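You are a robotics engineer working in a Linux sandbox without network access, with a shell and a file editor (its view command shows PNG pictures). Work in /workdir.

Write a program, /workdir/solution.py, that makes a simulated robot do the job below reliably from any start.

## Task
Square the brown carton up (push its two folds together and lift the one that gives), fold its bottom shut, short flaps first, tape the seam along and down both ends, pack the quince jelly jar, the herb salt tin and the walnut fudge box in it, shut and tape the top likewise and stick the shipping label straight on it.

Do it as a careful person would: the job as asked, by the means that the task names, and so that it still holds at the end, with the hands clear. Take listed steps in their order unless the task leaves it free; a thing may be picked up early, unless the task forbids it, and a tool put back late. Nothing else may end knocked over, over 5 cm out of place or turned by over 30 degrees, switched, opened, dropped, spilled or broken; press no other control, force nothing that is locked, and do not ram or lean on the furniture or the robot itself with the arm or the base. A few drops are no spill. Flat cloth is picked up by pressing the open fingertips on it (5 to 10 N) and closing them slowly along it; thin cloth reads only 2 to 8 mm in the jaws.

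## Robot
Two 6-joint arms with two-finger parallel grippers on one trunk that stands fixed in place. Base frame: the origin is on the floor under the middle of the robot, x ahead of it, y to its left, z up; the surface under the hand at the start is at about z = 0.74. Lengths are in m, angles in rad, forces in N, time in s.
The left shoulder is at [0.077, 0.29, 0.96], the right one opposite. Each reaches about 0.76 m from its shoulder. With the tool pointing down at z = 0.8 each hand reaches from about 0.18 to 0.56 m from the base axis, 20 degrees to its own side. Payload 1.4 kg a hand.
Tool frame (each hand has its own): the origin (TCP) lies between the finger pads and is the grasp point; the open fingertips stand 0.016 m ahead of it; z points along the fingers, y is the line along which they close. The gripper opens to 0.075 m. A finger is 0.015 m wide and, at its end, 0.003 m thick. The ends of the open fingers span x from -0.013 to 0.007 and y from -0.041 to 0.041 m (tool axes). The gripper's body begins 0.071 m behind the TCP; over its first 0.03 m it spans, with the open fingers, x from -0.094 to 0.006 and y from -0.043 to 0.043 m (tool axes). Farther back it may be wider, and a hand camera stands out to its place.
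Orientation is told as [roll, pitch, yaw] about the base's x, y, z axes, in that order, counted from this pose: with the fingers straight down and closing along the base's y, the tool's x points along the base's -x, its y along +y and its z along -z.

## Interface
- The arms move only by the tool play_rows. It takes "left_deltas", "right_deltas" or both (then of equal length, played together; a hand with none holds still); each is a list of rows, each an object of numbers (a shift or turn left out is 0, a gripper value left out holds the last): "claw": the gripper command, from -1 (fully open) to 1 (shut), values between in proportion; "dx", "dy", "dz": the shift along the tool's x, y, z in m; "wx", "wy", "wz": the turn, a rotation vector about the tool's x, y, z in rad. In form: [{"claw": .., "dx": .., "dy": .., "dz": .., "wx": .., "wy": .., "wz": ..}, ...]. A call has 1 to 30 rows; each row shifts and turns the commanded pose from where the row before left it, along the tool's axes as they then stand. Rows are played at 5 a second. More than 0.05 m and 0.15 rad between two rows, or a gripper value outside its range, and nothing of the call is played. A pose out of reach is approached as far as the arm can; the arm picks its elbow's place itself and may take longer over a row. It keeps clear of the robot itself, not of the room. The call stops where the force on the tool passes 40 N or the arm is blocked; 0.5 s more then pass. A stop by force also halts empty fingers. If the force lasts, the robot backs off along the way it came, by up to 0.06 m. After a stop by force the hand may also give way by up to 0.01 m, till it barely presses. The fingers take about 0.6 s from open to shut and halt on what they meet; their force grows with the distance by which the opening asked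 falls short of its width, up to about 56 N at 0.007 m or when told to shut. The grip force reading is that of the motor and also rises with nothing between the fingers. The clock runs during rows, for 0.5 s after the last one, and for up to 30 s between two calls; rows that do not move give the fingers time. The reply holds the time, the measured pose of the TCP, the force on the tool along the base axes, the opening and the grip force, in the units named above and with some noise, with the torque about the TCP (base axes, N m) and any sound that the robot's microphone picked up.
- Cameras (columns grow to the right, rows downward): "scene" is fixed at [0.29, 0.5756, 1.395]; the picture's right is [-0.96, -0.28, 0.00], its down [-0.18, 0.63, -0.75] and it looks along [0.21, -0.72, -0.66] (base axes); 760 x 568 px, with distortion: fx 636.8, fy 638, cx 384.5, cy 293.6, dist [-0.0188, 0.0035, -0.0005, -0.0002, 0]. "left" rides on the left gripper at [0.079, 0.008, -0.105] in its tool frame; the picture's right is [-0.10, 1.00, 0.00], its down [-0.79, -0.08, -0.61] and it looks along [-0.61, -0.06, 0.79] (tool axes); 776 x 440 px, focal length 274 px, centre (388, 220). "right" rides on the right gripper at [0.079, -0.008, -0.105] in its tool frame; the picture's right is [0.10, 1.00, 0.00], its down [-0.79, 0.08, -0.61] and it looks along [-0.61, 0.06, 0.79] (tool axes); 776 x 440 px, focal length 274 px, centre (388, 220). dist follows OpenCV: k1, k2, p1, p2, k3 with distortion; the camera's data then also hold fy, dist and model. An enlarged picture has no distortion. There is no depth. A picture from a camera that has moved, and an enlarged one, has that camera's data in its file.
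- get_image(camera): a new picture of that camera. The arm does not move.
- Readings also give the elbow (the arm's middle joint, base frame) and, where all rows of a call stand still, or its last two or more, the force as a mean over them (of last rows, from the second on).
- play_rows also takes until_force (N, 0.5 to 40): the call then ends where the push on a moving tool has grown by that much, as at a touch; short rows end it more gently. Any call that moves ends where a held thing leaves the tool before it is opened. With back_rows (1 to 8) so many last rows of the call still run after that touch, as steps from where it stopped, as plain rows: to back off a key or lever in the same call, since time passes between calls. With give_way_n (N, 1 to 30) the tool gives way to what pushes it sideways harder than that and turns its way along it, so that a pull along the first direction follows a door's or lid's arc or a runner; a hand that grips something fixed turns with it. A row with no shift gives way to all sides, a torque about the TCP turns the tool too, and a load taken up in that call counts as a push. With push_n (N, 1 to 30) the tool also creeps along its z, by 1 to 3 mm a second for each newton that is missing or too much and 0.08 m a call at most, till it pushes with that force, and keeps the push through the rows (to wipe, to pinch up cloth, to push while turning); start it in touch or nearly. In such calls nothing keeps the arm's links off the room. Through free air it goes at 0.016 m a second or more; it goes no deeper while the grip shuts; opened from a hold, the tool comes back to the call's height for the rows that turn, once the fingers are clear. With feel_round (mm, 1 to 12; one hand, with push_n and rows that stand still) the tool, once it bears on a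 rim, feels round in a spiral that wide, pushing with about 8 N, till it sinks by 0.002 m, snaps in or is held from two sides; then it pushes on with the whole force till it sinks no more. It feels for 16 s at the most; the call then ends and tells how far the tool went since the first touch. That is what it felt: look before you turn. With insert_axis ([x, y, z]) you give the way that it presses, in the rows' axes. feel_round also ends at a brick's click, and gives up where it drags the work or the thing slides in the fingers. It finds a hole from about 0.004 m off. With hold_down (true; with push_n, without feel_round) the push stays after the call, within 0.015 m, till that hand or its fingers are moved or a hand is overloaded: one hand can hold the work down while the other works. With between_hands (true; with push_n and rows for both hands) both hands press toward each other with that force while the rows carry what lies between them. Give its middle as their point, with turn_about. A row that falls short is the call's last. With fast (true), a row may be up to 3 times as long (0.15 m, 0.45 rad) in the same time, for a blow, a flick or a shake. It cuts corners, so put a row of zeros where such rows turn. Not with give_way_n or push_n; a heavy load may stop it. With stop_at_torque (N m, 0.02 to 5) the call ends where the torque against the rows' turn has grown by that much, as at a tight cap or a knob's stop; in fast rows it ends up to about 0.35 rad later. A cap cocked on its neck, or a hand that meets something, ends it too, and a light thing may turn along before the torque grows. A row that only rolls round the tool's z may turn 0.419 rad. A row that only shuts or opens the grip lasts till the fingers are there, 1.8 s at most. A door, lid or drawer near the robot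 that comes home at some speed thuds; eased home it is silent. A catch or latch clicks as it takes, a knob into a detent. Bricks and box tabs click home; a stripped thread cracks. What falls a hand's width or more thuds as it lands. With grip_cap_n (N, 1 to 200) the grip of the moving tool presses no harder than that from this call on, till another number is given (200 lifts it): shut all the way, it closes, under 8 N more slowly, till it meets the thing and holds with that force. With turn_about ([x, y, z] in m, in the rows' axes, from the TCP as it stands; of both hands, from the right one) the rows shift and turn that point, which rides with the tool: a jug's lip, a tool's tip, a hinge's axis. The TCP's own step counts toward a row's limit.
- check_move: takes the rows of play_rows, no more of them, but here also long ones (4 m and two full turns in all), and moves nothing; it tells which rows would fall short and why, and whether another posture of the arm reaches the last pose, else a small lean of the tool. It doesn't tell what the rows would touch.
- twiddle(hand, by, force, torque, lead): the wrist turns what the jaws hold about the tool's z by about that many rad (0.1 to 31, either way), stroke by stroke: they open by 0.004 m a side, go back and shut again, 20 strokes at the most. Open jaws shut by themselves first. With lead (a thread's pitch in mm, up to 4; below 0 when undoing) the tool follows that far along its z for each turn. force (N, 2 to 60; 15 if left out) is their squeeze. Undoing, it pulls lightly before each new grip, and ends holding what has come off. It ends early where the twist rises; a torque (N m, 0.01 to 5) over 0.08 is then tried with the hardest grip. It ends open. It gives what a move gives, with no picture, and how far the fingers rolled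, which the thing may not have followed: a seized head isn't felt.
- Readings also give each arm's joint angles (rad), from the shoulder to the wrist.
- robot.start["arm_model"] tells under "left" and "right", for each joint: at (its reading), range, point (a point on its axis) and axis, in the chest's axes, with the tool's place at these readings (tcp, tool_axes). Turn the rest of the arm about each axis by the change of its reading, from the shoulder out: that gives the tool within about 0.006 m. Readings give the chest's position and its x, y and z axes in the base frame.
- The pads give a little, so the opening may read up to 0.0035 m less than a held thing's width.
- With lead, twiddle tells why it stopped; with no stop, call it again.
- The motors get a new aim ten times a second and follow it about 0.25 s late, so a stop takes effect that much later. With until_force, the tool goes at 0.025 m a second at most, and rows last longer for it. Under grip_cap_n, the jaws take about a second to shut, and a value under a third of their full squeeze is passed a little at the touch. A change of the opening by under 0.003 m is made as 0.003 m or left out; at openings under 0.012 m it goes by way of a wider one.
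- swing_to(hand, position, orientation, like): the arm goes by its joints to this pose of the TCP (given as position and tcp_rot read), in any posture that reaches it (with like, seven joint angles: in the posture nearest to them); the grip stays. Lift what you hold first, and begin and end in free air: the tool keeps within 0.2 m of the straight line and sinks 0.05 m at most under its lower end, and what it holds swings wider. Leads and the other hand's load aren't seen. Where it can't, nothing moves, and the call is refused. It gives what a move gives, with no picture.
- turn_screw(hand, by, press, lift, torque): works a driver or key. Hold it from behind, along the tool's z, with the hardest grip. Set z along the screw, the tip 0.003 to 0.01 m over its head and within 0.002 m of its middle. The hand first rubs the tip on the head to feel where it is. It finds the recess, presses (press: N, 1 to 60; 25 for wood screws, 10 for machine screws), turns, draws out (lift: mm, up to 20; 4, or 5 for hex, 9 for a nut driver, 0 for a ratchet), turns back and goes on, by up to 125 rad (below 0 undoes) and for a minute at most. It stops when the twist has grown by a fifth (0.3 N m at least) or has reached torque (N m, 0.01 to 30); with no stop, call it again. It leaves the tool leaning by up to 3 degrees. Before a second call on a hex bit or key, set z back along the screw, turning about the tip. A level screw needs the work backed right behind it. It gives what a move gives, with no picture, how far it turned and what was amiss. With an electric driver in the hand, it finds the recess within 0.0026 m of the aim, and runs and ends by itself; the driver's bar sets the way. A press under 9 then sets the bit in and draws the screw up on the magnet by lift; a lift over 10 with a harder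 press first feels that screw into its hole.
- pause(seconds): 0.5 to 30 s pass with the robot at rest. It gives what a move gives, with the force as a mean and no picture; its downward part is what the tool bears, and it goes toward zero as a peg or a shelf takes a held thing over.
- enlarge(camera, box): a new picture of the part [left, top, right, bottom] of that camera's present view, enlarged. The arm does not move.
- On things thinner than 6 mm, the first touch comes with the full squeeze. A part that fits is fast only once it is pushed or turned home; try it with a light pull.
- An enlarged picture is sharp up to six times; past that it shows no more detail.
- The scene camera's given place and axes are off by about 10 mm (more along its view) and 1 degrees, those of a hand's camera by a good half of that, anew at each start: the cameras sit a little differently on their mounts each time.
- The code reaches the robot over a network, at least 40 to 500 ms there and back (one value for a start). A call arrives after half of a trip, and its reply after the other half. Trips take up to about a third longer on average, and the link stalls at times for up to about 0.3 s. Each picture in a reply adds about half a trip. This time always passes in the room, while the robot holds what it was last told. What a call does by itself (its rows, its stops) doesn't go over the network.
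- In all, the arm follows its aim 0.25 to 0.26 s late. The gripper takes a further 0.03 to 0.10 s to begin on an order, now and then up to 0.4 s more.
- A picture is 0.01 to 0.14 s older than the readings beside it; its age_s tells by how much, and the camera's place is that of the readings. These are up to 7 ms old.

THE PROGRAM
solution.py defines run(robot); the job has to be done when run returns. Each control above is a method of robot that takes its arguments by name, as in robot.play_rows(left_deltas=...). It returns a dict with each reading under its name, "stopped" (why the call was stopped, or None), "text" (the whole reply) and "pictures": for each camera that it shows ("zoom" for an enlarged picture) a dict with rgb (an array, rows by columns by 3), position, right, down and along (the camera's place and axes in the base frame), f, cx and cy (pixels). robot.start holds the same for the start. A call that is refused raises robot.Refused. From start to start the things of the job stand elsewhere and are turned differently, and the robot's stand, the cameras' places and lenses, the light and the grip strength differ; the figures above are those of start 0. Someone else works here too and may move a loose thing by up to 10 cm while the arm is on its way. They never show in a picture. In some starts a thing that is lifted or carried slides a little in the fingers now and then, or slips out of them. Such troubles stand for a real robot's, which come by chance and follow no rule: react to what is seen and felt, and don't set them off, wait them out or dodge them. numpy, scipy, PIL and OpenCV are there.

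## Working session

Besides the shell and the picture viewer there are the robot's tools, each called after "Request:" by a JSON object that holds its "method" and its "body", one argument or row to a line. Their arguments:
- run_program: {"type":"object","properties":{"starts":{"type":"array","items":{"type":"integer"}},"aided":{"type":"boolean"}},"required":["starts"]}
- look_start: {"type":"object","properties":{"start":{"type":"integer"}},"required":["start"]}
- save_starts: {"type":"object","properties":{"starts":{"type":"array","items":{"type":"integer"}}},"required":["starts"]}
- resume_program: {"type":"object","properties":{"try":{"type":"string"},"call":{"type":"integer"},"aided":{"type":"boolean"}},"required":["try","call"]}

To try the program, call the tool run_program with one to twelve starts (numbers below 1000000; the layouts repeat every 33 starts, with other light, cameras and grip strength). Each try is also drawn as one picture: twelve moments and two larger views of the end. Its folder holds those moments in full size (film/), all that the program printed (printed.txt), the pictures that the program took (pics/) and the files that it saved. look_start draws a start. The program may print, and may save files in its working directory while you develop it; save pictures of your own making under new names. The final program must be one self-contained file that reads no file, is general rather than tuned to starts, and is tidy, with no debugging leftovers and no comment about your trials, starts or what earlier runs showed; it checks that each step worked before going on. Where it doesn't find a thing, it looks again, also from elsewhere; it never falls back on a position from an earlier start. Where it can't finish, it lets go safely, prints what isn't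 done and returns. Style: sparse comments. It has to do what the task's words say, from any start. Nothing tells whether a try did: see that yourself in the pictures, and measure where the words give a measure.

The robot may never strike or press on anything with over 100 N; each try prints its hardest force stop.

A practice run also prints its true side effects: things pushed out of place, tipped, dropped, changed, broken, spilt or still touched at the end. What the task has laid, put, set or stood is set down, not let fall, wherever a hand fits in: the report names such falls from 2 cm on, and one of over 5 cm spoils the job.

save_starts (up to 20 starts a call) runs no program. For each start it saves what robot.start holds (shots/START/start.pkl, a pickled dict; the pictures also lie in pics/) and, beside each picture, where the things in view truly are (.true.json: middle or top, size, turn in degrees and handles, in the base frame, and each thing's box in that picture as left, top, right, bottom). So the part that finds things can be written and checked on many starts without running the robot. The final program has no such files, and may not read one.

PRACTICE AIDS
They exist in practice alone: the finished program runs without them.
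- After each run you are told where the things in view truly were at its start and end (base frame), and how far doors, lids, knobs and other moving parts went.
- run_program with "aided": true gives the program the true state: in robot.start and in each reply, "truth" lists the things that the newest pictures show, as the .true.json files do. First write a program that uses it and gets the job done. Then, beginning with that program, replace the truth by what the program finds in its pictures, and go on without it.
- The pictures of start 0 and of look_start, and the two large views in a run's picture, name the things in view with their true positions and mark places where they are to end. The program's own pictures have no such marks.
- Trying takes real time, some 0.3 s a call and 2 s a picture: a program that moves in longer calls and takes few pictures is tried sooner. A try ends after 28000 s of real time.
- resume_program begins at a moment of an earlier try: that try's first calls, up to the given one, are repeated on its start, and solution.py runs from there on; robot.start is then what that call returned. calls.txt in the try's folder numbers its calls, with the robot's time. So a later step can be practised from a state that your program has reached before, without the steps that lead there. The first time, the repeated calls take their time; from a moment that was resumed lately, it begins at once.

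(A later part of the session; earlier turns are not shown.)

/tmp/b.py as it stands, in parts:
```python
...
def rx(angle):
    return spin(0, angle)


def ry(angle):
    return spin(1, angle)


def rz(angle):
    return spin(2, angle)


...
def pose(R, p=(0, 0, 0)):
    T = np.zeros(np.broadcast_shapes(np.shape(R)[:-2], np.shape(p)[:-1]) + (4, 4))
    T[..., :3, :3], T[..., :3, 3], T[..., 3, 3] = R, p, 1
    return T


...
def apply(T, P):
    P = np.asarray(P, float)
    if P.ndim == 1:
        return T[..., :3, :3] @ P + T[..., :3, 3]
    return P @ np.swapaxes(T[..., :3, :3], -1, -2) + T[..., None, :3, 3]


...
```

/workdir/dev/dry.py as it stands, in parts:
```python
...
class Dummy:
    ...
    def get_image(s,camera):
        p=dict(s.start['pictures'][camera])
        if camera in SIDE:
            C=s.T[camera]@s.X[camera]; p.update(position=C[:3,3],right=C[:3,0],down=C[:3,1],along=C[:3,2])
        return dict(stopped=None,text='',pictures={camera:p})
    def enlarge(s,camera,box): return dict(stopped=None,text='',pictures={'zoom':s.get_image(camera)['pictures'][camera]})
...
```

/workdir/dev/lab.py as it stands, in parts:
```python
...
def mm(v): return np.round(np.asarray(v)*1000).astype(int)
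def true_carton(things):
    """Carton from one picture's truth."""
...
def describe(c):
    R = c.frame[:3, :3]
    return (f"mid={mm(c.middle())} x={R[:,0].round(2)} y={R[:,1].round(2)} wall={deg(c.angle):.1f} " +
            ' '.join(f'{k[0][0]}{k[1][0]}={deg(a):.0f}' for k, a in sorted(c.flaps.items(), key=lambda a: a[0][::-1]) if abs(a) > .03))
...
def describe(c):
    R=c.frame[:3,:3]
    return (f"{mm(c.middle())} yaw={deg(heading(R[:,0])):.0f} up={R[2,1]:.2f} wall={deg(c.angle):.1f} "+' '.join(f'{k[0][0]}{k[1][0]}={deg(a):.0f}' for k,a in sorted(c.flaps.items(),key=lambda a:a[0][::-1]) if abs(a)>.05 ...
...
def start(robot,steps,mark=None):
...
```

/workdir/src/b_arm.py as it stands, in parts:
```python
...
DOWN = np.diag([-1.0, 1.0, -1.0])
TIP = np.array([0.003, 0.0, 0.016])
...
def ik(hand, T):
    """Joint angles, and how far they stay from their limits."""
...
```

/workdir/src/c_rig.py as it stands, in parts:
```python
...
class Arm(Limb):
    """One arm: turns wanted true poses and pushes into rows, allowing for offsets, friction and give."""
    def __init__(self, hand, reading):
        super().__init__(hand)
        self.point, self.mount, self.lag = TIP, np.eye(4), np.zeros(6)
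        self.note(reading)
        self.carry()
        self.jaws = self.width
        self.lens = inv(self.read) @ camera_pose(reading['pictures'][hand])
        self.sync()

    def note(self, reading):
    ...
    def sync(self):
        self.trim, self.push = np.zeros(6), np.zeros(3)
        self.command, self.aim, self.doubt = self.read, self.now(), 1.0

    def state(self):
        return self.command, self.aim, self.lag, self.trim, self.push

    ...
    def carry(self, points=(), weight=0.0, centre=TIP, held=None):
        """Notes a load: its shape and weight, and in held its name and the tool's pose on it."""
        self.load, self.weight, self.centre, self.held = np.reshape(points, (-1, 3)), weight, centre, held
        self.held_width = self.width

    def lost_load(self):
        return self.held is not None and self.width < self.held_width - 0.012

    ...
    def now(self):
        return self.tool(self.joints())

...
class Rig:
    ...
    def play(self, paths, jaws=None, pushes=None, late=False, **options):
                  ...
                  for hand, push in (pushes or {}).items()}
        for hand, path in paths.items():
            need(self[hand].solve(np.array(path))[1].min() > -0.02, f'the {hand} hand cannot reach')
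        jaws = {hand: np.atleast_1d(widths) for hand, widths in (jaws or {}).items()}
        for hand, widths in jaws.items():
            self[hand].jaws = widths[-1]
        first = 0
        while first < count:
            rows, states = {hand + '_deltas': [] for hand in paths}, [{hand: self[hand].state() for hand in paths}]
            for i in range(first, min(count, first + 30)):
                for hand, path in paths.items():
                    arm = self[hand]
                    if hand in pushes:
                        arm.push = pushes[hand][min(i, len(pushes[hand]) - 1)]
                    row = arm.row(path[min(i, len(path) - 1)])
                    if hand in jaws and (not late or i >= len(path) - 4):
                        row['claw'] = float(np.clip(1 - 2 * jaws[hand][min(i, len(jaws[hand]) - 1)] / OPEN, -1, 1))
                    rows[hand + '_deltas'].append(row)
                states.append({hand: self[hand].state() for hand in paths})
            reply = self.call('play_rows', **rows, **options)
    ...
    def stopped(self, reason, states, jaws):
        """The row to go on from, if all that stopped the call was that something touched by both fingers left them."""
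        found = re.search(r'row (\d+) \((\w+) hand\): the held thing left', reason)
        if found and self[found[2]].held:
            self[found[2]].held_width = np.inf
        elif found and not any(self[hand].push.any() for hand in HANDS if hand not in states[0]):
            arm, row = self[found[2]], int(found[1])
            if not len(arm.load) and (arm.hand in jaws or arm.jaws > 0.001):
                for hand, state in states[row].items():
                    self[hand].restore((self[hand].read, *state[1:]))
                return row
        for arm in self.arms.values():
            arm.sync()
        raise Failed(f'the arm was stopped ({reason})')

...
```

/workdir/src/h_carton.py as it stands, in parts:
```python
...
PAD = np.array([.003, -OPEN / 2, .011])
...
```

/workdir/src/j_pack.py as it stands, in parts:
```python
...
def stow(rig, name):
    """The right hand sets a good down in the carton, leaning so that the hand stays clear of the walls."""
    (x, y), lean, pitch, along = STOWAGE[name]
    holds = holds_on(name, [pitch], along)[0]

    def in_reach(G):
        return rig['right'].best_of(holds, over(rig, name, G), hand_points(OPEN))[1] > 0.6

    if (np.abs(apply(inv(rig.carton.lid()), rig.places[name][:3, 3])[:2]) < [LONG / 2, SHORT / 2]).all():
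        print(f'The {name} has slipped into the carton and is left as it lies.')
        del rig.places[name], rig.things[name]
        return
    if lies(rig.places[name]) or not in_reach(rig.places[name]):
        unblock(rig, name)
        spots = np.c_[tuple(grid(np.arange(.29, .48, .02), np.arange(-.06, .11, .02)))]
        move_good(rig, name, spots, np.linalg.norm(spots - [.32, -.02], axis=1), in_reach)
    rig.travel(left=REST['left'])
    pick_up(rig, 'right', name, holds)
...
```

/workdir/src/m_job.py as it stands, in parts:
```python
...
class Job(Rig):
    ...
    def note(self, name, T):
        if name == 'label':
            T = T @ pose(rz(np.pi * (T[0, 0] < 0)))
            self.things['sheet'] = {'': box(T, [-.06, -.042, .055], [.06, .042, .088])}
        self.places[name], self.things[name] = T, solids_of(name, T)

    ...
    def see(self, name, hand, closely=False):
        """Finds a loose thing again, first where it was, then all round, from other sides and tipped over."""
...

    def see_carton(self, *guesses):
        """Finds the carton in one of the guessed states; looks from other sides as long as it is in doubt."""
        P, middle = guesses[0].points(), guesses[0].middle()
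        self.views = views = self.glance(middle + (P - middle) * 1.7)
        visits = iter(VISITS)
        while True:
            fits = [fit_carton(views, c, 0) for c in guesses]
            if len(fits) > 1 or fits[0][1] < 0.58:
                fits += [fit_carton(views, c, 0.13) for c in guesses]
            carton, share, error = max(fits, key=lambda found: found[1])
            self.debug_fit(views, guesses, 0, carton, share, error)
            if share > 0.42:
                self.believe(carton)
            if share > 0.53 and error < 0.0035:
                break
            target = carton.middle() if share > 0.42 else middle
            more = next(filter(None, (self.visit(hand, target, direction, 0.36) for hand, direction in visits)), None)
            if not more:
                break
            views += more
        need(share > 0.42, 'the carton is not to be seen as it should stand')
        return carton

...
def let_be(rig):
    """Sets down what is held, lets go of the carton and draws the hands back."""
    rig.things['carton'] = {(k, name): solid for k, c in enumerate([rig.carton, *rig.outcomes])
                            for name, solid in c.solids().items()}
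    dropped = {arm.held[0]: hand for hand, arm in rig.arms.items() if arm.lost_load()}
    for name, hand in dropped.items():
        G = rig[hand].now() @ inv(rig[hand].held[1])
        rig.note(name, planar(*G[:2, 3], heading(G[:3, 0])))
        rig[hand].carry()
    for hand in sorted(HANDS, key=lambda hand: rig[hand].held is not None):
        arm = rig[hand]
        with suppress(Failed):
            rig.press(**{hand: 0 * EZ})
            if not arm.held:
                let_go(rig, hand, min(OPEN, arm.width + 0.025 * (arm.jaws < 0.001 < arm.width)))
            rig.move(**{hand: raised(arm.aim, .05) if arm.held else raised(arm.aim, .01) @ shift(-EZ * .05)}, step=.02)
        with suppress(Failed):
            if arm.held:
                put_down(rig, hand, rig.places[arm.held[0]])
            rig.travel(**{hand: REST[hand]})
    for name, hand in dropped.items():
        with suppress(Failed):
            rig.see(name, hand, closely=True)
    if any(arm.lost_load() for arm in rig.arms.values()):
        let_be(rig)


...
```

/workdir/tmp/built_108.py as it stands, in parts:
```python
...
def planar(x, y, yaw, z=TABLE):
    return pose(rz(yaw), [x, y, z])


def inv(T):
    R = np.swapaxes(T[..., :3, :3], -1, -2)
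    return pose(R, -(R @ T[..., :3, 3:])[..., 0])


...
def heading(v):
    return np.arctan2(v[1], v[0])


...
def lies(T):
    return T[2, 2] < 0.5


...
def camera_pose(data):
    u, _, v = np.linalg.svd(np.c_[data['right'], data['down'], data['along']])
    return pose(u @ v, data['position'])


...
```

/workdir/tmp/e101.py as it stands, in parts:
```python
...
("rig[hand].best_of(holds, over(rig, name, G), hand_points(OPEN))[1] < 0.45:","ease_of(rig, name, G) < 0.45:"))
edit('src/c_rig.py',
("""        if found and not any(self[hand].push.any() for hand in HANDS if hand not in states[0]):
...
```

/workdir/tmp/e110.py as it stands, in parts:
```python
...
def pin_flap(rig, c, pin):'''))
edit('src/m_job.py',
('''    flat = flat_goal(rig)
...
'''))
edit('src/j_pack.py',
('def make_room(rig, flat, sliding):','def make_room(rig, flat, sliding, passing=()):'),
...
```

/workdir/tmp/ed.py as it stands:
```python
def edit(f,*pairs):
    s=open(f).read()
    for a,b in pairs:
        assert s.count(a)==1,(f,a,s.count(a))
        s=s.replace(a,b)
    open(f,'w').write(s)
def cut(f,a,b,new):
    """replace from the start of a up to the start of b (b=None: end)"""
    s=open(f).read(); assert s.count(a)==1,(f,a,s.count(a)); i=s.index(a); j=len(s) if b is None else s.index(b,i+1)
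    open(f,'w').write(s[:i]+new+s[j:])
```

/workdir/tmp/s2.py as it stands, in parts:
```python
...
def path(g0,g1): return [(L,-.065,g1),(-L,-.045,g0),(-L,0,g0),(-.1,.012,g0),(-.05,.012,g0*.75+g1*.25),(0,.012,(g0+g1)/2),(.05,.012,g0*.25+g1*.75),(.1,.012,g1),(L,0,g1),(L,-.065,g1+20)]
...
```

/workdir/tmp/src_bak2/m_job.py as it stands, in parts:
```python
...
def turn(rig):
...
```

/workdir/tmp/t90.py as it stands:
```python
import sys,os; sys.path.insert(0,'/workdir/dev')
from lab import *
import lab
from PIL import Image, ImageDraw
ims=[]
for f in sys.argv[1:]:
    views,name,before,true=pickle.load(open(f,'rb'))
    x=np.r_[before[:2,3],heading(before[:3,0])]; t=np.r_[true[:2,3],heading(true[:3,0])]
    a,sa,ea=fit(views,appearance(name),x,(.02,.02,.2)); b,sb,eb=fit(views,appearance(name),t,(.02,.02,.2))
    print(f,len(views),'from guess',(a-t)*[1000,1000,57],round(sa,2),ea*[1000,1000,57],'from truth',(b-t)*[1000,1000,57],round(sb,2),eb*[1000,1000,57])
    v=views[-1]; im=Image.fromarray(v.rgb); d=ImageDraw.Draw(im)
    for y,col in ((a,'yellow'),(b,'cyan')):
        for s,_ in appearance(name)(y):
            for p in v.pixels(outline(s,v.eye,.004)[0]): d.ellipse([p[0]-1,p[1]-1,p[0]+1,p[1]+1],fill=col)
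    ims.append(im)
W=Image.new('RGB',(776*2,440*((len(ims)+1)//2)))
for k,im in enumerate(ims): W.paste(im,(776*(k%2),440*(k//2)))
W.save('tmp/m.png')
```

View /workdir/tmp/m.png

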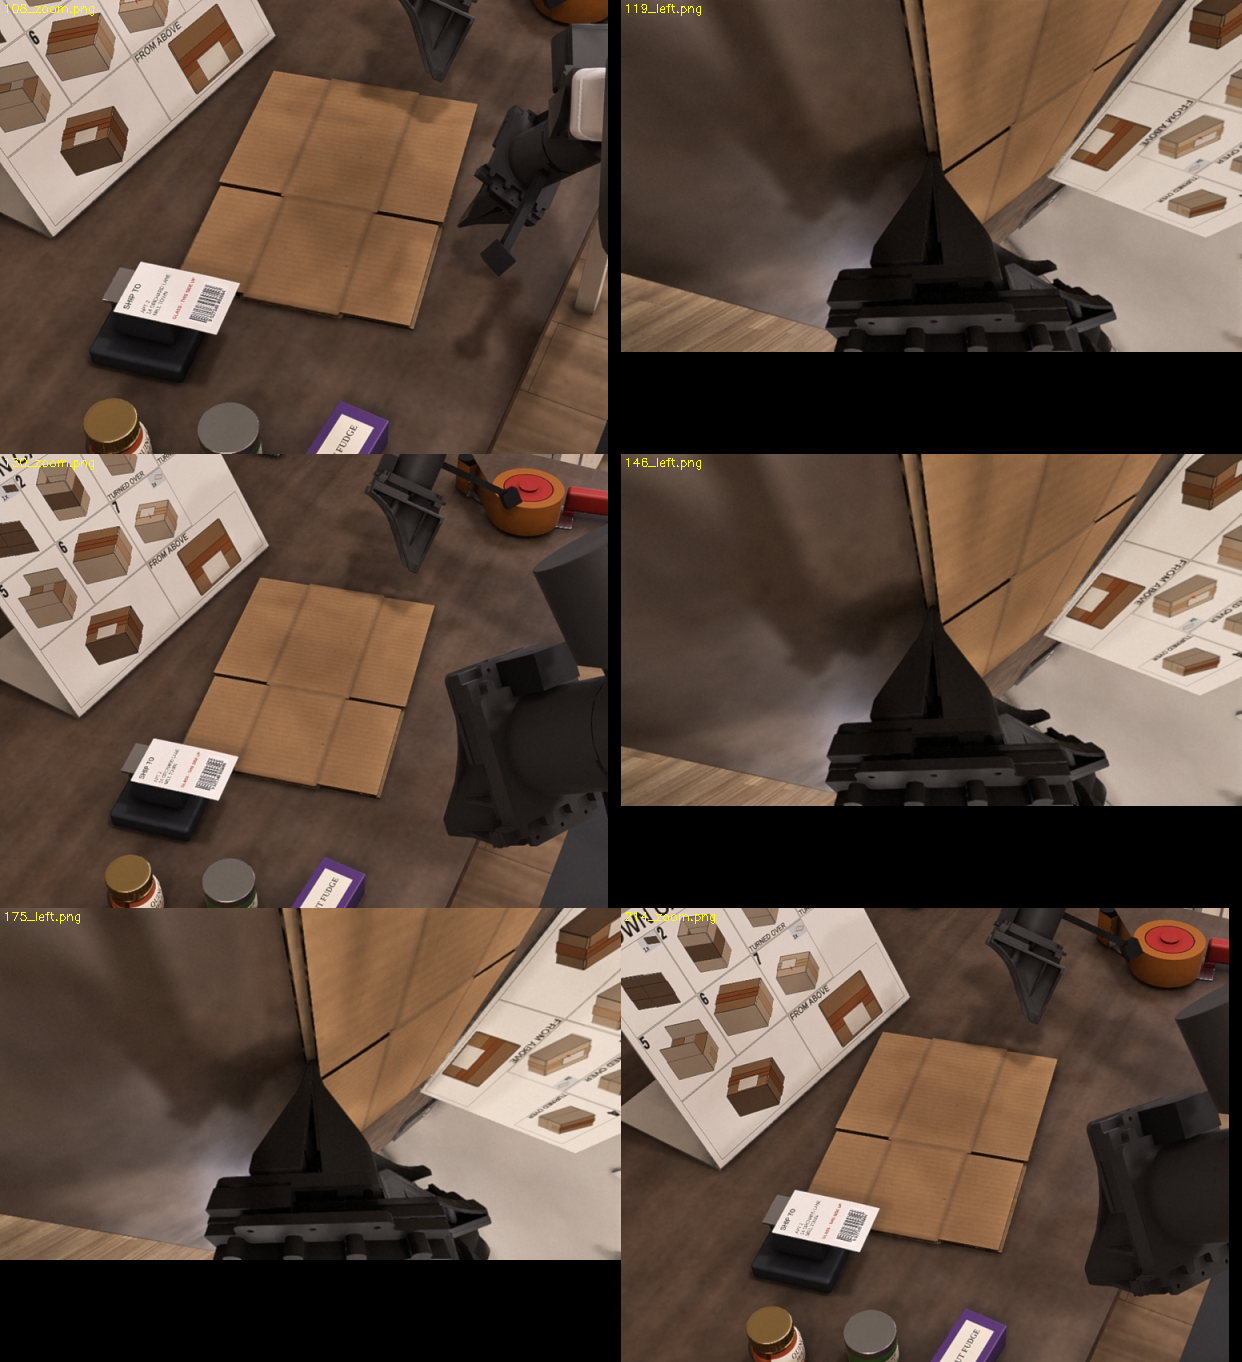

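```bash
cd /workdir && python - <<'E'
import sys; sys.path.insert(0,'tmp')
from ed import *
edit('src/c_rig.py',
("        self.held_width = self.width\n","        self.held_width, self.last_held = self.width, self.now()\n"),
("""            rows, states = {hand + '_deltas': [] for hand in paths}, [{hand: self[hand].state() for hand in paths}]
""","""            rows, states = {hand + '_deltas': [] for hand in paths}, [{hand: self[hand].state() for hand in paths}]
            for arm in self.arms.values():
                arm.last_held = arm.aim
"""),
("            self[found[2]].held_width = np.inf\n","            self[found[2]].held_width, self[found[2]].last_held = np.inf, self[found[2]].now()\n"),
("""        self.note(reading)
        self.carry()
        self.jaws = self.width
        self.lens = inv(self.read) @ camera_pose(reading['pictures'][hand])
        self.sync()
""","""        self.note(reading)
        self.carry()
        self.jaws, self.last_held = self.width, self.read
        self.lens = inv(self.read) @ camera_pose(reading['pictures'][hand])
        self.sync()
"""),
("        self.held_width, self.last_held = self.width, self.now()\n","        self.held_width = self.width\n"))
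edit('src/m_job.py',
("""    dropped = {arm.held[0]: hand for hand, arm in rig.arms.items() if arm.lost_load()}
    for name, hand in dropped.items():
        G = rig[hand].now() @ inv(rig[hand].held[1])
        rig.note(name, planar(*G[:2, 3], heading(G[:3, 0])))
        rig[hand].carry()
""","""    dropped = []
    for arm in filter(Arm.lost_load, rig.arms.values()):
        name, H = arm.held
        spots = [planar(*G[:2, 3], heading(G[:3, 0])) for G in [arm.last_held, arm.now()] @ inv(H)]
        dropped.append((name, arm.hand, [*spots, rig.places[name]]))
        rig.note(name, spots[0])
        arm.carry()
"""),
("""    for name, hand in dropped.items():
        with suppress(Failed):
            rig.see(name, hand, closely=True)
""","""    for name, hand, spots in dropped:
        rig.seek(name, hand, spots)
"""),
('''    def see_carton(self, *guesses):''','''    def seek(self, name, hand, spots):
        """Looks for a dropped thing round each of the spots in turn. Unseen, it stays noted at the last one."""
        for T in spots:
            self.note(name, T)
            with suppress(Failed):
                self.see(name, hand, closely=True)
                return

    def see_carton(self, *guesses):'''))
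edit('src/j_pack.py',("        print(f'The {name} has slipped into the carton and is left as it lies.')","        print(f'The {name} is seen in the carton, into which it has slipped, and is left as it lies.')"))
E
grep -rl "err \[16.4 71.5\]" runs/*/log.txt; cat > solution.py <<'E'
import sys; sys.path.insert(0,'/workdir/dev')
from lab import *
def run(robot): start(robot,range(3))
E
```

```text
runs/110_start90/log.txt
```

Request:
{"method": "run_program", "body": {
  "starts": [259],
  "aided": true
}}

```text
start 259: the program ran to its end; ended at 326 s after 152 calls; force stops 0; side effects: none; picture: runs/114_start259/film.png
truly, at the start (base frame, m): brown carton middle [0.502, -0.115, 0.742], turned -70.0 degrees; quince jelly jar middle [0.441, 0.062, 0.777], turned -93.0 degrees; brown carton inside top [0.457, -0.131, 0.816], turned -70.0 degrees; herb salt tin middle [0.459, 0.178, 0.77], turned -104.0 degrees; walnut fudge box middle [0.369, 0.151, 0.758], turned -92.0 degrees; shipping label middle [0.566, 0.078, 0.815], turned -80.0 degrees; brown carton left bottom flap middle [0.409, -0.113, 0.748], turned to 0.0 degrees (shut 90.0, open 0.0); brown carton front bottom flap middle [0.417, -0.145, 0.742], turned to 0.0 degrees (shut 90.0, open 0.0); brown carton left wall middle [0.49, -0.084, 0.748], turned to 2.0 degrees (shut 90.0, open 0.0); brown carton back bottom flap middle [0.466, -0.282, 0.751], turned to 0.0 degrees (shut 90.0, open 0.0); brown carton back wall middle [0.551, -0.251, 0.751], turned to 178.0 degrees (shut 90.0, open 0.0); brown carton left top flap middle [0.572, -0.055, 0.748], turned to 0.0 degrees (shut 90.0, open 0.0); brown carton front top flap middle [0.586, -0.084, 0.742], turned to 0.0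 degrees (shut 90.0, open 0.0); brown carton back top flap middle [0.636, -0.22, 0.751], turned to 0.0 degrees (shut 90.0, open 0.0); label stand middle [0.595, 0.083, 0.777], turned -80.0 degrees
truly, at the end (base frame, m): brown carton middle [0.485, -0.125, 0.866], turned 122.0 degrees; quince jelly jar middle [0.548, 0.22, 0.777], turned -72.0 degrees; brown carton inside top [0.422, -0.164, 0.914], turned 122.0 degrees; herb salt tin middle [0.459, 0.178, 0.77], turned -104.0 degrees; walnut fudge box middle [0.369, 0.151, 0.758], turned -92.0 degrees; shipping label middle [0.566, 0.078, 0.815], turned -80.0 degrees; brown carton back bottom flap middle [0.353, -0.196, 0.957], turned to -1.4 degrees (shut 90.0, open 0.0); brown carton right bottom flap middle [0.364, -0.07, 0.953], turned to 1.0 degrees (shut 90.0, open 0.0); brown carton front bottom flap middle [0.489, -0.123, 0.956], turned to -7.4 degrees (shut 90.0, open 0.0); brown carton left bottom flap middle [0.475, -0.251, 0.953], turned to 0.0 degrees (shut 90.0, open 0.0); brown carton back wall middle [0.354, -0.195, 0.866], turned to 93.8 degrees (shut 90.0, open 0.0); brown carton right wall middle [0.363, -0.069, 0.866], turned to 86.2 degrees (shut 90.0, open 0.0); brown carton left wall middle [0.475, -0.251, 0.866], turned to 86.2 degrees (shut 90.0, open 0.0); brown carton right top flap middle [0.364, -0.069, 0.78], turned to 0.7 degrees (shut 90.0, open 0.0); brown carton front top flap middle [0.485, -0.125, 0.776], turned to 0.7 degrees (shut 90.0, open 0.0); brown carton back top flap middle [0.354, -0.195, 0.776], turned to 0.4 degrees (shut 90.0, open 0.0)
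truly, parts that move: brown carton left bottom flap turns from 90 (shut) to 0 (open) degrees: 0 at the start, 0 to 0 on the way, 0 at the end; brown carton front bottom flap turns from 90 (shut) to 0 (open) degrees: 0 at the start, -19.9 to 0.1 on the way, -7.4 at the end; brown carton left wall turns from 90 (shut) to 0 (open) degrees: 2 at the start, 2 to 135 on the way, 86.2 at the end; brown carton back bottom flap turns from 90 (shut) to 0 (open) degrees: 0 at the start, -14.5 to 0 on the way, -1.4 at the end; brown carton back wall turns from 90 (shut) to 0 (open) degrees: 178 at the start, 45 to 178 on the way, 93.8 at the end; brown carton left top flap turns from 90 (shut) to 0 (open) degrees: 0 at the start, -1.2 to 0 on the way, -1.2 at the end; brown carton front top flap turns from 90 (shut) to 0 (open) degrees: 0 at the start, 0 to 2.7 on the way, 0.7 at the end; brown carton back top flap turns from 90 (shut) to 0 (open) degrees: 0 at the start, 0 to 0.4 on the way, 0.4 at the end
```

```bash
cd /workdir && cut -c1-200 runs/114_start259/log.txt | head -34; python tmp/t90.py $(grep -B0 "err \[16.4 71.5\]" runs/110_start90/log.txt | sed 's/^\[\([0-9]*\).*/\1/' | xargs printf "runs/110_start90/see_%03d.pkl")
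```

```text
  cal 0.51 0.28 [-0.4  1.5 -1.5 -1.4 -3.5 -0.6] [ 5  2  4 -7 -5] [-0.2 -0.2  0.1 -0.4  1.3 -1.8] [-5 -2  4 -1 -6] flat [ 497 -117] -71.0 off [-5 -2] -0.5
  found box [2 1] jar [ 2 -1] tin [3 0] gun [2 1] label [ 1 -2] table [ 240 -820] -1.0 1.27 3
MARK s0 call 45
[47 130s] take gun at [ 449 -518] moved [ 1 -4] err [ 3.1 -2.6] 0.2 tilt 0 1
[56 146s] put_down gun at [ 356 -660] moved [-4  0] err [ 2.5 -2.5] 0.3 tilt 0 1
MARK s1 call 56
[59 157s] take jar at [439  63] moved [-1  2] err [1.5 1.6] 0.0 tilt 0 1
[69 178s] put_down jar at [545 220] moved [-5  0] err [-0.9  2.4] 0.0 tilt 0 1
[73 183s] slide_flat? [ 521 -185  746] yaw=-71 up=0.00 wall=2.0  | err=[ 0.1  0.7 -0.2] rot=[-0.1 -0.  -0.2] wall+0.0  slr:0.82/1.2 
[77 192s] (squeezed) [ 521 -185  746] yaw=-71 up=0.00 wall=2.0  l:[-110   -6    2] e=[ 2 -6 -2] r:[254  -3   3] e=[-2 -3 -1]
[79 195s] (slid) [ 525 -185  747] yaw=-80 up=-0.01 wall=2.0  l:[-107   -7    2] e=[ 5 -5  0] r:[251  -3   4] e=[-3  4  0]
[84 199s] slide_flat [ 523 -186  746] yaw=-80 up=0.00 wall=2.0  | err=[-0.4  0.6 -0.3] rot=[-0.  0. -0.] wall+0.0  slr:0.57/1.3 
[88 206s] open_up? [ 523 -186  746] yaw=-80 up=0.00 wall=2.0  | err=[ 0.4  0.3 -0.2] rot=[-0.1 -0.   0.1] wall+0.0  slr:0.86/1.1 
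[93 214s] (pin -0.1270 0.0056) [ 524 -187  746] yaw=-80 up=0.00 wall=2.0  l:[  24 -127    5] e=[2 0 1] r:[257 -73  39] e=[ 2 -1 -1]
[98 222s] (pin -0.1231 0.0009) [ 524 -187  746] yaw=-80 up=0.00 wall=2.0  l:[  24 -123    6] e=[3 0 2] r:[257 -73  39] e=[ 2 -1 -1]
[103 231s] (touch) [ 524 -186  746] yaw=-80 up=-0.00 wall=2.0  l:[  26 -124    7] e=[4 0 4] r:[250 -73   7] e=[2 0 3]
[105 234s] (18 0.0028 0.0031) [ 525 -180  767] yaw=-80 up=0.00 wall=18.3  l:[  26 -124    7] e=[3 1 3] r:[241 -76  40] e=[ 0  0 -3]
[107 237s] (36 0.0031 0.0034) [ 524 -170  785] yaw=-80 up=0.00 wall=34.8  l:[  27 -124    7] e=[3 2 3] r:[219 -79  77] e=[ 2 -2 -2]
[109 239s] (58 0.0045 0.0067) [ 523 -152  802] yaw=-79 up=-0.00 wall=53.7 rb=4 l:[  27 -125    7] e=[2 3 4] r:[187 -78 111] e=[7 1 0]
[111 243s] (103 0.0048 0.0032) [512 -94 815] yaw=-79 up=0.00 wall=102.6 rb=4 l:[  27 -125    8] e=[2 3 4] r:[ 83 -80 127] e=[ 0 -3 -2]
[113 246s] (eased) [ 524 -158  796] yaw=-79 up=-0.00 wall=46.7  l:[  27 -125    7] e=[2 3 4] r:[222 -82 146] e=[ 0 -1 -1]
[116 251s] (unpinned) [ 525 -158  796] yaw=-79 up=-0.00 wall=46.6  l:[  24 -161   39] e=[ 1 -1  0] r:[222 -83 147] e=[ 0 -2  0]
[120 257s] open_up [ 525 -158  796] yaw=-79 up=-0.00 wall=46.6  | err=[ 0.3  0.4 -0.6] rot=[-0.  -0.  -0.1] wall-0.3  slr:0.63/1.6 
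MARK half call 120
[124 268s] stand_up? [ 525 -158  797] yaw=-79 up=-0.00 wall=46.6  | err=[-0.4  0.2 -0.2] rot=[-0. -0.  0.] wall+0.1  slr:0.64/1.6 
[130 287s] (stood) [ 438 -156  871] yaw=136 up=-1.00 wall=54.1  l:[ 448 -160  168] e=[-1  1 -2] r:[11 62 40] e=[ 2 -4  6]
[132 290s] (let go) [ 433 -150  866] yaw=139 up=-1.00 wall=54.0  l:[ 423 -175  192] e=[-1  1 -2] r:[ 2 70 33] e=[ 0  0 -3]
[136 293s] stand_up [ 433 -150  866] yaw=139 up=-1.00 wall=54.0  | err=[ 3.  -1.2  0.1] rot=[-0.  0. -1.] wall+0.2  slr:0.64/2.6 
MARK stood call 136
[140 301s] square_up? [ 433 -150  866] yaw=139 up=-1.00 wall=54.0  | err=[ 1.5 -0.8  0.1] rot=[-0.   0.  -0.2] wall+0.2  slr:0.76/2.1 
[146 317s] (sheared) [ 418 -151  873] yaw=126 up=-1.00 wall=135.0 bb=-12 fb=-18 l:[ 82 -65  31] e=[ -5 -11   0] r:[-54  58  31] e=[13 11 -6]
[152 324s] square_up [ 414 -161  866] yaw=121 up=-1.00 wall=86.2 fb=-7 | err=[ 1.9 -0.4  0.1] rot=[ 0.   0.  -0.1] wall+0.3  slr:0.77/2.3 
MARK s2 call 152
runs/110_start90/see_076.pkl 2 from guess [ 18.566 208.45  -95.941] 0.02 [ 9.479  9.019 10.778] from truth [-2.872  0.432  0.135] 0.77 [0.875 1.075 0.723]
```

```bash
cd /workdir && cat > solution.py <<'E'
import sys; sys.path.insert(0,'/workdir/dev')
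from lab import *
def run(robot):
    r0=robot.start
    r=robot.enlarge(camera='scene',box=[230,130,530,354]); robot.get_image(camera='left'); robot.get_image(camera='right')
    c=true_carton(r['truth']); print(describe(c))
    for h,p in (('left',TIP),('right',PAD)):
        roll,pitch,yaw=r0[h+'_tcp_rot']; T=pose(rz(yaw)@ry(pitch)@rx(roll)@DOWN,r0[h+'_position'])
        print(h,mm(apply(inv(c.frame)@T,p)),'z',(c.frame[:3,:3].T@T[:3,2]).round(2),'F',(c.frame[:3,:3].T@r0[h+'_force']).round(1),ik(h,T)[0].round(2))
E
```

```text
(no output)
```

Request:
{"method": "resume_program", "body": {
  "try": "113_start259",
  "call": 97,
  "aided": true
}}

```text
start 259: the program ran to its end; ended at 234 s after 3 calls; force stops 0; side effects: parcel front bottom is still touched; picture: runs/115_start259/film.png
truly, at the start (base frame, m): brown carton middle [0.502, -0.115, 0.742], turned -70.0 degrees; quince jelly jar middle [0.441, 0.062, 0.777], turned -93.0 degrees; brown carton inside top [0.457, -0.131, 0.816], turned -70.0 degrees; herb salt tin middle [0.459, 0.178, 0.77], turned -104.0 degrees; walnut fudge box middle [0.369, 0.151, 0.758], turned -92.0 degrees; shipping label middle [0.566, 0.078, 0.815], turned -80.0 degrees; brown carton left bottom flap middle [0.409, -0.113, 0.748], turned to 0.0 degrees (shut 90.0, open 0.0); brown carton front bottom flap middle [0.417, -0.145, 0.742], turned to 0.0 degrees (shut 90.0, open 0.0); brown carton left wall middle [0.49, -0.084, 0.748], turned to 2.0 degrees (shut 90.0, open 0.0); brown carton back bottom flap middle [0.466, -0.282, 0.751], turned to 0.0 degrees (shut 90.0, open 0.0); brown carton back wall middle [0.551, -0.251, 0.751], turned to 178.0 degrees (shut 90.0, open 0.0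); brown carton left top flap middle [0.572, -0.055, 0.748], turned to 0.0 degrees (shut 90.0, open 0.0); brown carton front top flap middle [0.586, -0.084, 0.742], turned to 0.0 degrees (shut 90.0, open 0.0); brown carton back top flap middle [0.636, -0.22, 0.751], turned to 0.0 degrees (shut 90.0, open 0.0); label stand middle [0.595, 0.083, 0.777], turned -80.0 degrees
truly, at the end (base frame, m): brown carton middle [0.517, -0.112, 0.742], turned -80.0 degrees; quince jelly jar middle [0.547, 0.221, 0.777], turned -72.0 degrees; brown carton inside top [0.47, -0.121, 0.816], turned -80.0 degrees; herb salt tin middle [0.459, 0.178, 0.77], turned -104.0 degrees; walnut fudge box middle [0.369, 0.151, 0.758], turned -92.0 degrees; shipping label middle [0.566, 0.078, 0.815], turned -80.0 degrees; brown carton front bottom flap middle [0.428, -0.128, 0.742], turned to -0.0 degrees (shut 90.0, open 0.0); brown carton left bottom flap middle [0.426, -0.096, 0.748], turned to 0.0 degrees (shut 90.0, open 0.0); brown carton right bottom flap middle [0.464, -0.302, 0.744], turned to -0.0 degrees (shut 90.0, open 0.0); brown carton back bottom flap middle [0.454, -0.271, 0.751], turned to 0.0 degrees (shut 90.0, open 0.0); brown carton right wall middle [0.549, -0.287, 0.744], turned to 2.0 degrees (shut 90.0, open 0.0); brown carton back wall middle [0.543, -0.255, 0.751], turned to 178.0 degrees (shut 90.0, open 0.0); brown carton left wall middle [0.511, -0.08, 0.748], turned to 2.0 degrees (shut 90.0, open 0.0); brown carton back top flap middle [0.631, -0.238, 0.751], turned to 0.0 degrees (shut 90.0, open 0.0); brown carton front top flap middle [0.605, -0.096, 0.742], turned to 0.0 degrees (shut 90.0, open 0.0); brown carton left top flap middle [0.595, -0.065, 0.748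], turned to 0.0 degrees (shut 90.0, open 0.0)
truly, parts that move: brown carton left bottom flap turns from 90 (shut) to 0 (open) degrees: 0 at the start, 0 to 0 on the way, 0 at the end; brown carton front bottom flap turns from 90 (shut) to 0 (open) degrees: 0 at the start, 0 to 0 on the way, -0 at the end; brown carton left wall turns from 90 (shut) to 0 (open) degrees: 2 at the start, 2 to 2 on the way, 2 at the end; brown carton back bottom flap turns from 90 (shut) to 0 (open) degrees: 0 at the start, 0 to 0 on the way, 0 at the end; brown carton back wall turns from 90 (shut) to 0 (open) degrees: 178 at the start, 178 to 178 on the way, 178 at the end; brown carton left top flap turns from 90 (shut) to 0 (open) degrees: 0 at the start, 0 to 0 on the way, 0 at the end; brown carton front top flap turns from 90 (shut) to 0 (open) degrees: 0 at the start, 0 to 0 on the way, 0 at the end; brown carton back top flap turns from 90 (shut) to 0 (open) degrees: 0 at the start, 0 to 0 on the way, 0 at the end
[ 530 -183  746] yaw=-80 up=-0.00 wall=2.0 
left [  22 -120    8] z [ 0.28  0.58 -0.76] F [-7.3 -5.3 10. ] [ 1.12  1.13  1.13  0.36  2.08 -0.5 ]
right [258 -74  42] z [-0.6   0.28 -0.75] F [-3.1 -1.4  0.6] [-0.35  0.92  1.28  1.02  0.85 -0.68]
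```

Request:
{"method": "resume_program", "body": {
  "try": "113_start259",
  "call": 100,
  "aided": true
}}

```text
start 259: the program ran to its end; ended at 239 s after 3 calls; force stops 0; side effects: parcel right bottom is still touched; parcel front bottom is still touched; picture: runs/116_start259/film.png
truly, at the start (base frame, m): brown carton middle [0.502, -0.115, 0.742], turned -70.0 degrees; quince jelly jar middle [0.441, 0.062, 0.777], turned -93.0 degrees; brown carton inside top [0.457, -0.131, 0.816], turned -70.0 degrees; herb salt tin middle [0.459, 0.178, 0.77], turned -104.0 degrees; walnut fudge box middle [0.369, 0.151, 0.758], turned -92.0 degrees; shipping label middle [0.566, 0.078, 0.815], turned -80.0 degrees; brown carton left bottom flap middle [0.409, -0.113, 0.748], turned to 0.0 degrees (shut 90.0, open 0.0); brown carton front bottom flap middle [0.417, -0.145, 0.742], turned to 0.0 degrees (shut 90.0, open 0.0); brown carton left wall middle [0.49, -0.084, 0.748], turned to 2.0 degrees (shut 90.0, open 0.0); brown carton back bottom flap middle [0.466, -0.282, 0.751], turned to 0.0 degrees (shut 90.0, open 0.0); brown carton back wall middle [0.551, -0.251, 0.751], turned to 178.0 degrees (shut 90.0, open 0.0); brown carton left top flap middle [0.572, -0.055, 0.748], turned to 0.0 degrees (shut 90.0, open 0.0); brown carton front top flap middle [0.586, -0.084, 0.742], turned to 0.0 degrees (shut 90.0, open 0.0); brown carton back top flap middle [0.636, -0.22, 0.751], turned to 0.0 degrees (shut 90.0, open 0.0); label stand middle [0.595, 0.083, 0.777], turned -80.0 degrees
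truly, at the end (base frame, m): brown carton middle [0.517, -0.112, 0.742], turned -80.0 degrees; quince jelly jar middle [0.547, 0.221, 0.777], turned -72.0 degrees; brown carton inside top [0.471, -0.12, 0.816], turned -80.0 degrees; herb salt tin middle [0.459, 0.178, 0.77], turned -104.0 degrees; walnut fudge box middle [0.369, 0.151, 0.758], turned -92.0 degrees; shipping label middle [0.566, 0.078, 0.815], turned -80.0 degrees; brown carton front bottom flap middle [0.429, -0.128, 0.742], turned to -0.0 degrees (shut 90.0, open 0.0); brown carton right bottom flap middle [0.465, -0.302, 0.744], turned to -0.1 degrees (shut 90.0, open 0.0); brown carton left bottom flap middle [0.426, -0.095, 0.748], turned to 0.0 degrees (shut 90.0, open 0.0); brown carton back bottom flap middle [0.455, -0.27, 0.751], turned to 0.0 degrees (shut 90.0, open 0.0); brown carton right wall middle [0.549, -0.286, 0.744], turned to 2.0 degrees (shut 90.0, open 0.0); brown carton back wall middle [0.543, -0.254, 0.751], turned to 178.0 degrees (shut 90.0, open 0.0); brown carton left wall middle [0.511, -0.079, 0.748], turned to 2.0 degrees (shut 90.0, open 0.0); brown carton right top flap middle [0.634, -0.27, 0.744], turned to -0.0 degrees (shut 90.0, open 0.0); brown carton back top flap middle [0.632, -0.238, 0.751], turned to 0.0 degrees (shut 90.0, open 0.0); brown carton front top flap middle [0.606, -0.095, 0.742], turned to 0.0 degrees (shut 90.0, open 0.0)
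truly, parts that move: brown carton left bottom flap turns from 90 (shut) to 0 (open) degrees: 0 at the start, 0 to 0 on the way, 0 at the end; brown carton front bottom flap turns from 90 (shut) to 0 (open) degrees: 0 at the start, 0 to 0 on the way, -0 at the end; brown carton left wall turns from 90 (shut) to 0 (open) degrees: 2 at the start, 2 to 2 on the way, 2 at the end; brown carton back bottom flap turns from 90 (shut) to 0 (open) degrees: 0 at the start, 0 to 0 on the way, 0 at the end; brown carton back wall turns from 90 (shut) to 0 (open) degrees: 178 at the start, 178 to 178 on the way, 178 at the end; brown carton left top flap turns from 90 (shut) to 0 (open) degrees: 0 at the start, 0 to 0 on the way, 0 at the end; brown carton front top flap turns from 90 (shut) to 0 (open) degrees: 0 at the start, 0 to 0 on the way, 0 at the end; brown carton back top flap turns from 90 (shut) to 0 (open) degrees: 0 at the start, 0 to 0 on the way, 0 at the end
[ 530 -183  746] yaw=-80 up=0.00 wall=2.0 
left [  22 -120    8] z [ 0.28  0.58 -0.76] F [-6.3 -4.9  9.6] [ 1.12  1.13  1.13  0.37  2.08 -0.51]
right [247 -78   9] z [-0.6   0.28 -0.75] F [7.3 3.5 2.1] [-0.33  0.95  1.35  0.91  0.85 -0.64]
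```

Request:
{"method": "resume_program", "body": {
  "try": "113_start259",
  "call": 101,
  "aided": true
}}

```text
start 259: the program ran to its end; ended at 242 s after 3 calls; force stops 0; side effects: parcel front bottom is still touched; picture: runs/117_start259/film.png
truly, at the start (base frame, m): brown carton middle [0.502, -0.115, 0.742], turned -70.0 degrees; quince jelly jar middle [0.441, 0.062, 0.777], turned -93.0 degrees; brown carton inside top [0.457, -0.131, 0.816], turned -70.0 degrees; herb salt tin middle [0.459, 0.178, 0.77], turned -104.0 degrees; walnut fudge box middle [0.369, 0.151, 0.758], turned -92.0 degrees; shipping label middle [0.566, 0.078, 0.815], turned -80.0 degrees; brown carton left bottom flap middle [0.409, -0.113, 0.748], turned to 0.0 degrees (shut 90.0, open 0.0); brown carton front bottom flap middle [0.417, -0.145, 0.742], turned to 0.0 degrees (shut 90.0, open 0.0); brown carton left wall middle [0.49, -0.084, 0.748], turned to 2.0 degrees (shut 90.0, open 0.0); brown carton back bottom flap middle [0.466, -0.282, 0.751], turned to 0.0 degrees (shut 90.0, open 0.0); brown carton back wall middle [0.551, -0.251, 0.751], turned to 178.0 degrees (shut 90.0, open 0.0); brown carton left top flap middle [0.572, -0.055, 0.748], turned to 0.0 degrees (shut 90.0, open 0.0); brown carton front top flap middle [0.586, -0.084, 0.742], turned to 0.0 degrees (shut 90.0, open 0.0); brown carton back top flap middle [0.636, -0.22, 0.751], turned to 0.0 degrees (shut 90.0, open 0.0); label stand middle [0.595, 0.083, 0.777], turned -80.0 degrees
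truly, at the end (base frame, m): brown carton middle [0.519, -0.103, 0.742], turned -79.0 degrees; quince jelly jar middle [0.547, 0.221, 0.777], turned -72.0 degrees; brown carton inside top [0.473, -0.113, 0.816], turned -79.0 degrees; herb salt tin middle [0.459, 0.178, 0.77], turned -104.0 degrees; walnut fudge box middle [0.369, 0.151, 0.758], turned -92.0 degrees; shipping label middle [0.566, 0.078, 0.815], turned -80.0 degrees; brown carton front bottom flap middle [0.431, -0.121, 0.742], turned to -0.0 degrees (shut 90.0, open 0.0); brown carton left bottom flap middle [0.428, -0.089, 0.748], turned to 0.0 degrees (shut 90.0, open 0.0); brown carton right bottom flap middle [0.47, -0.295, 0.745], turned to 0.4 degrees (shut 90.0, open 0.0); brown carton back bottom flap middle [0.46, -0.263, 0.751], turned to -0.0 degrees (shut 90.0, open 0.0); brown carton back wall middle [0.548, -0.245, 0.751], turned to 178.0 degrees (shut 90.0, open 0.0); brown carton left wall middle [0.513, -0.071, 0.748], turned to 2.0 degrees (shut 90.0, open 0.0); brown carton back top flap middle [0.636, -0.228, 0.751], turned to 0.0 degrees (shut 90.0, open 0.0); brown carton front top flap middle [0.608, -0.085, 0.742], turned to 0.0 degrees (shut 90.0, open 0.0); brown carton left top flap middle [0.597, -0.054, 0.748], turned to 0.0 degrees (shut 90.0, open 0.0); label stand middle [0.595, 0.083, 0.777], turned -80.0 degrees
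truly, parts that move: brown carton left bottom flap turns from 90 (shut) to 0 (open) degrees: 0 at the start, 0 to 0 on the way, 0 at the end; brown carton front bottom flap turns from 90 (shut) to 0 (open) degrees: 0 at the start, 0 to 0 on the way, -0 at the end; brown carton left wall turns from 90 (shut) to 0 (open) degrees: 2 at the start, 2 to 2 on the way, 2 at the end; brown carton back bottom flap turns from 90 (shut) to 0 (open) degrees: 0 at the start, 0 to 0 on the way, -0 at the end; brown carton back wall turns from 90 (shut) to 0 (open) degrees: 178 at the start, 178 to 178 on the way, 178 at the end; brown carton left top flap turns from 90 (shut) to 0 (open) degrees: 0 at the start, 0 to 0 on the way, 0 at the end; brown carton front top flap turns from 90 (shut) to 0 (open) degrees: 0 at the start, 0 to 0 on the way, 0 at the end; brown carton back top flap turns from 90 (shut) to 0 (open) degrees: 0 at the start, 0 to 0 on the way, 0 at the end
[ 534 -174  746] yaw=-79 up=0.00 wall=2.0 
left [  23 -121    8] z [ 0.28  0.59 -0.76] F [-5.8 -4.1  8.9] [ 1.11  1.14  1.13  0.38  2.09 -0.51]
right [207 -98  49] z [-0.68  0.23 -0.7 ] F [ 2.   4.6 -1.9] [-0.28  0.87  1.37  1.05  0.78 -0.6 ]
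```

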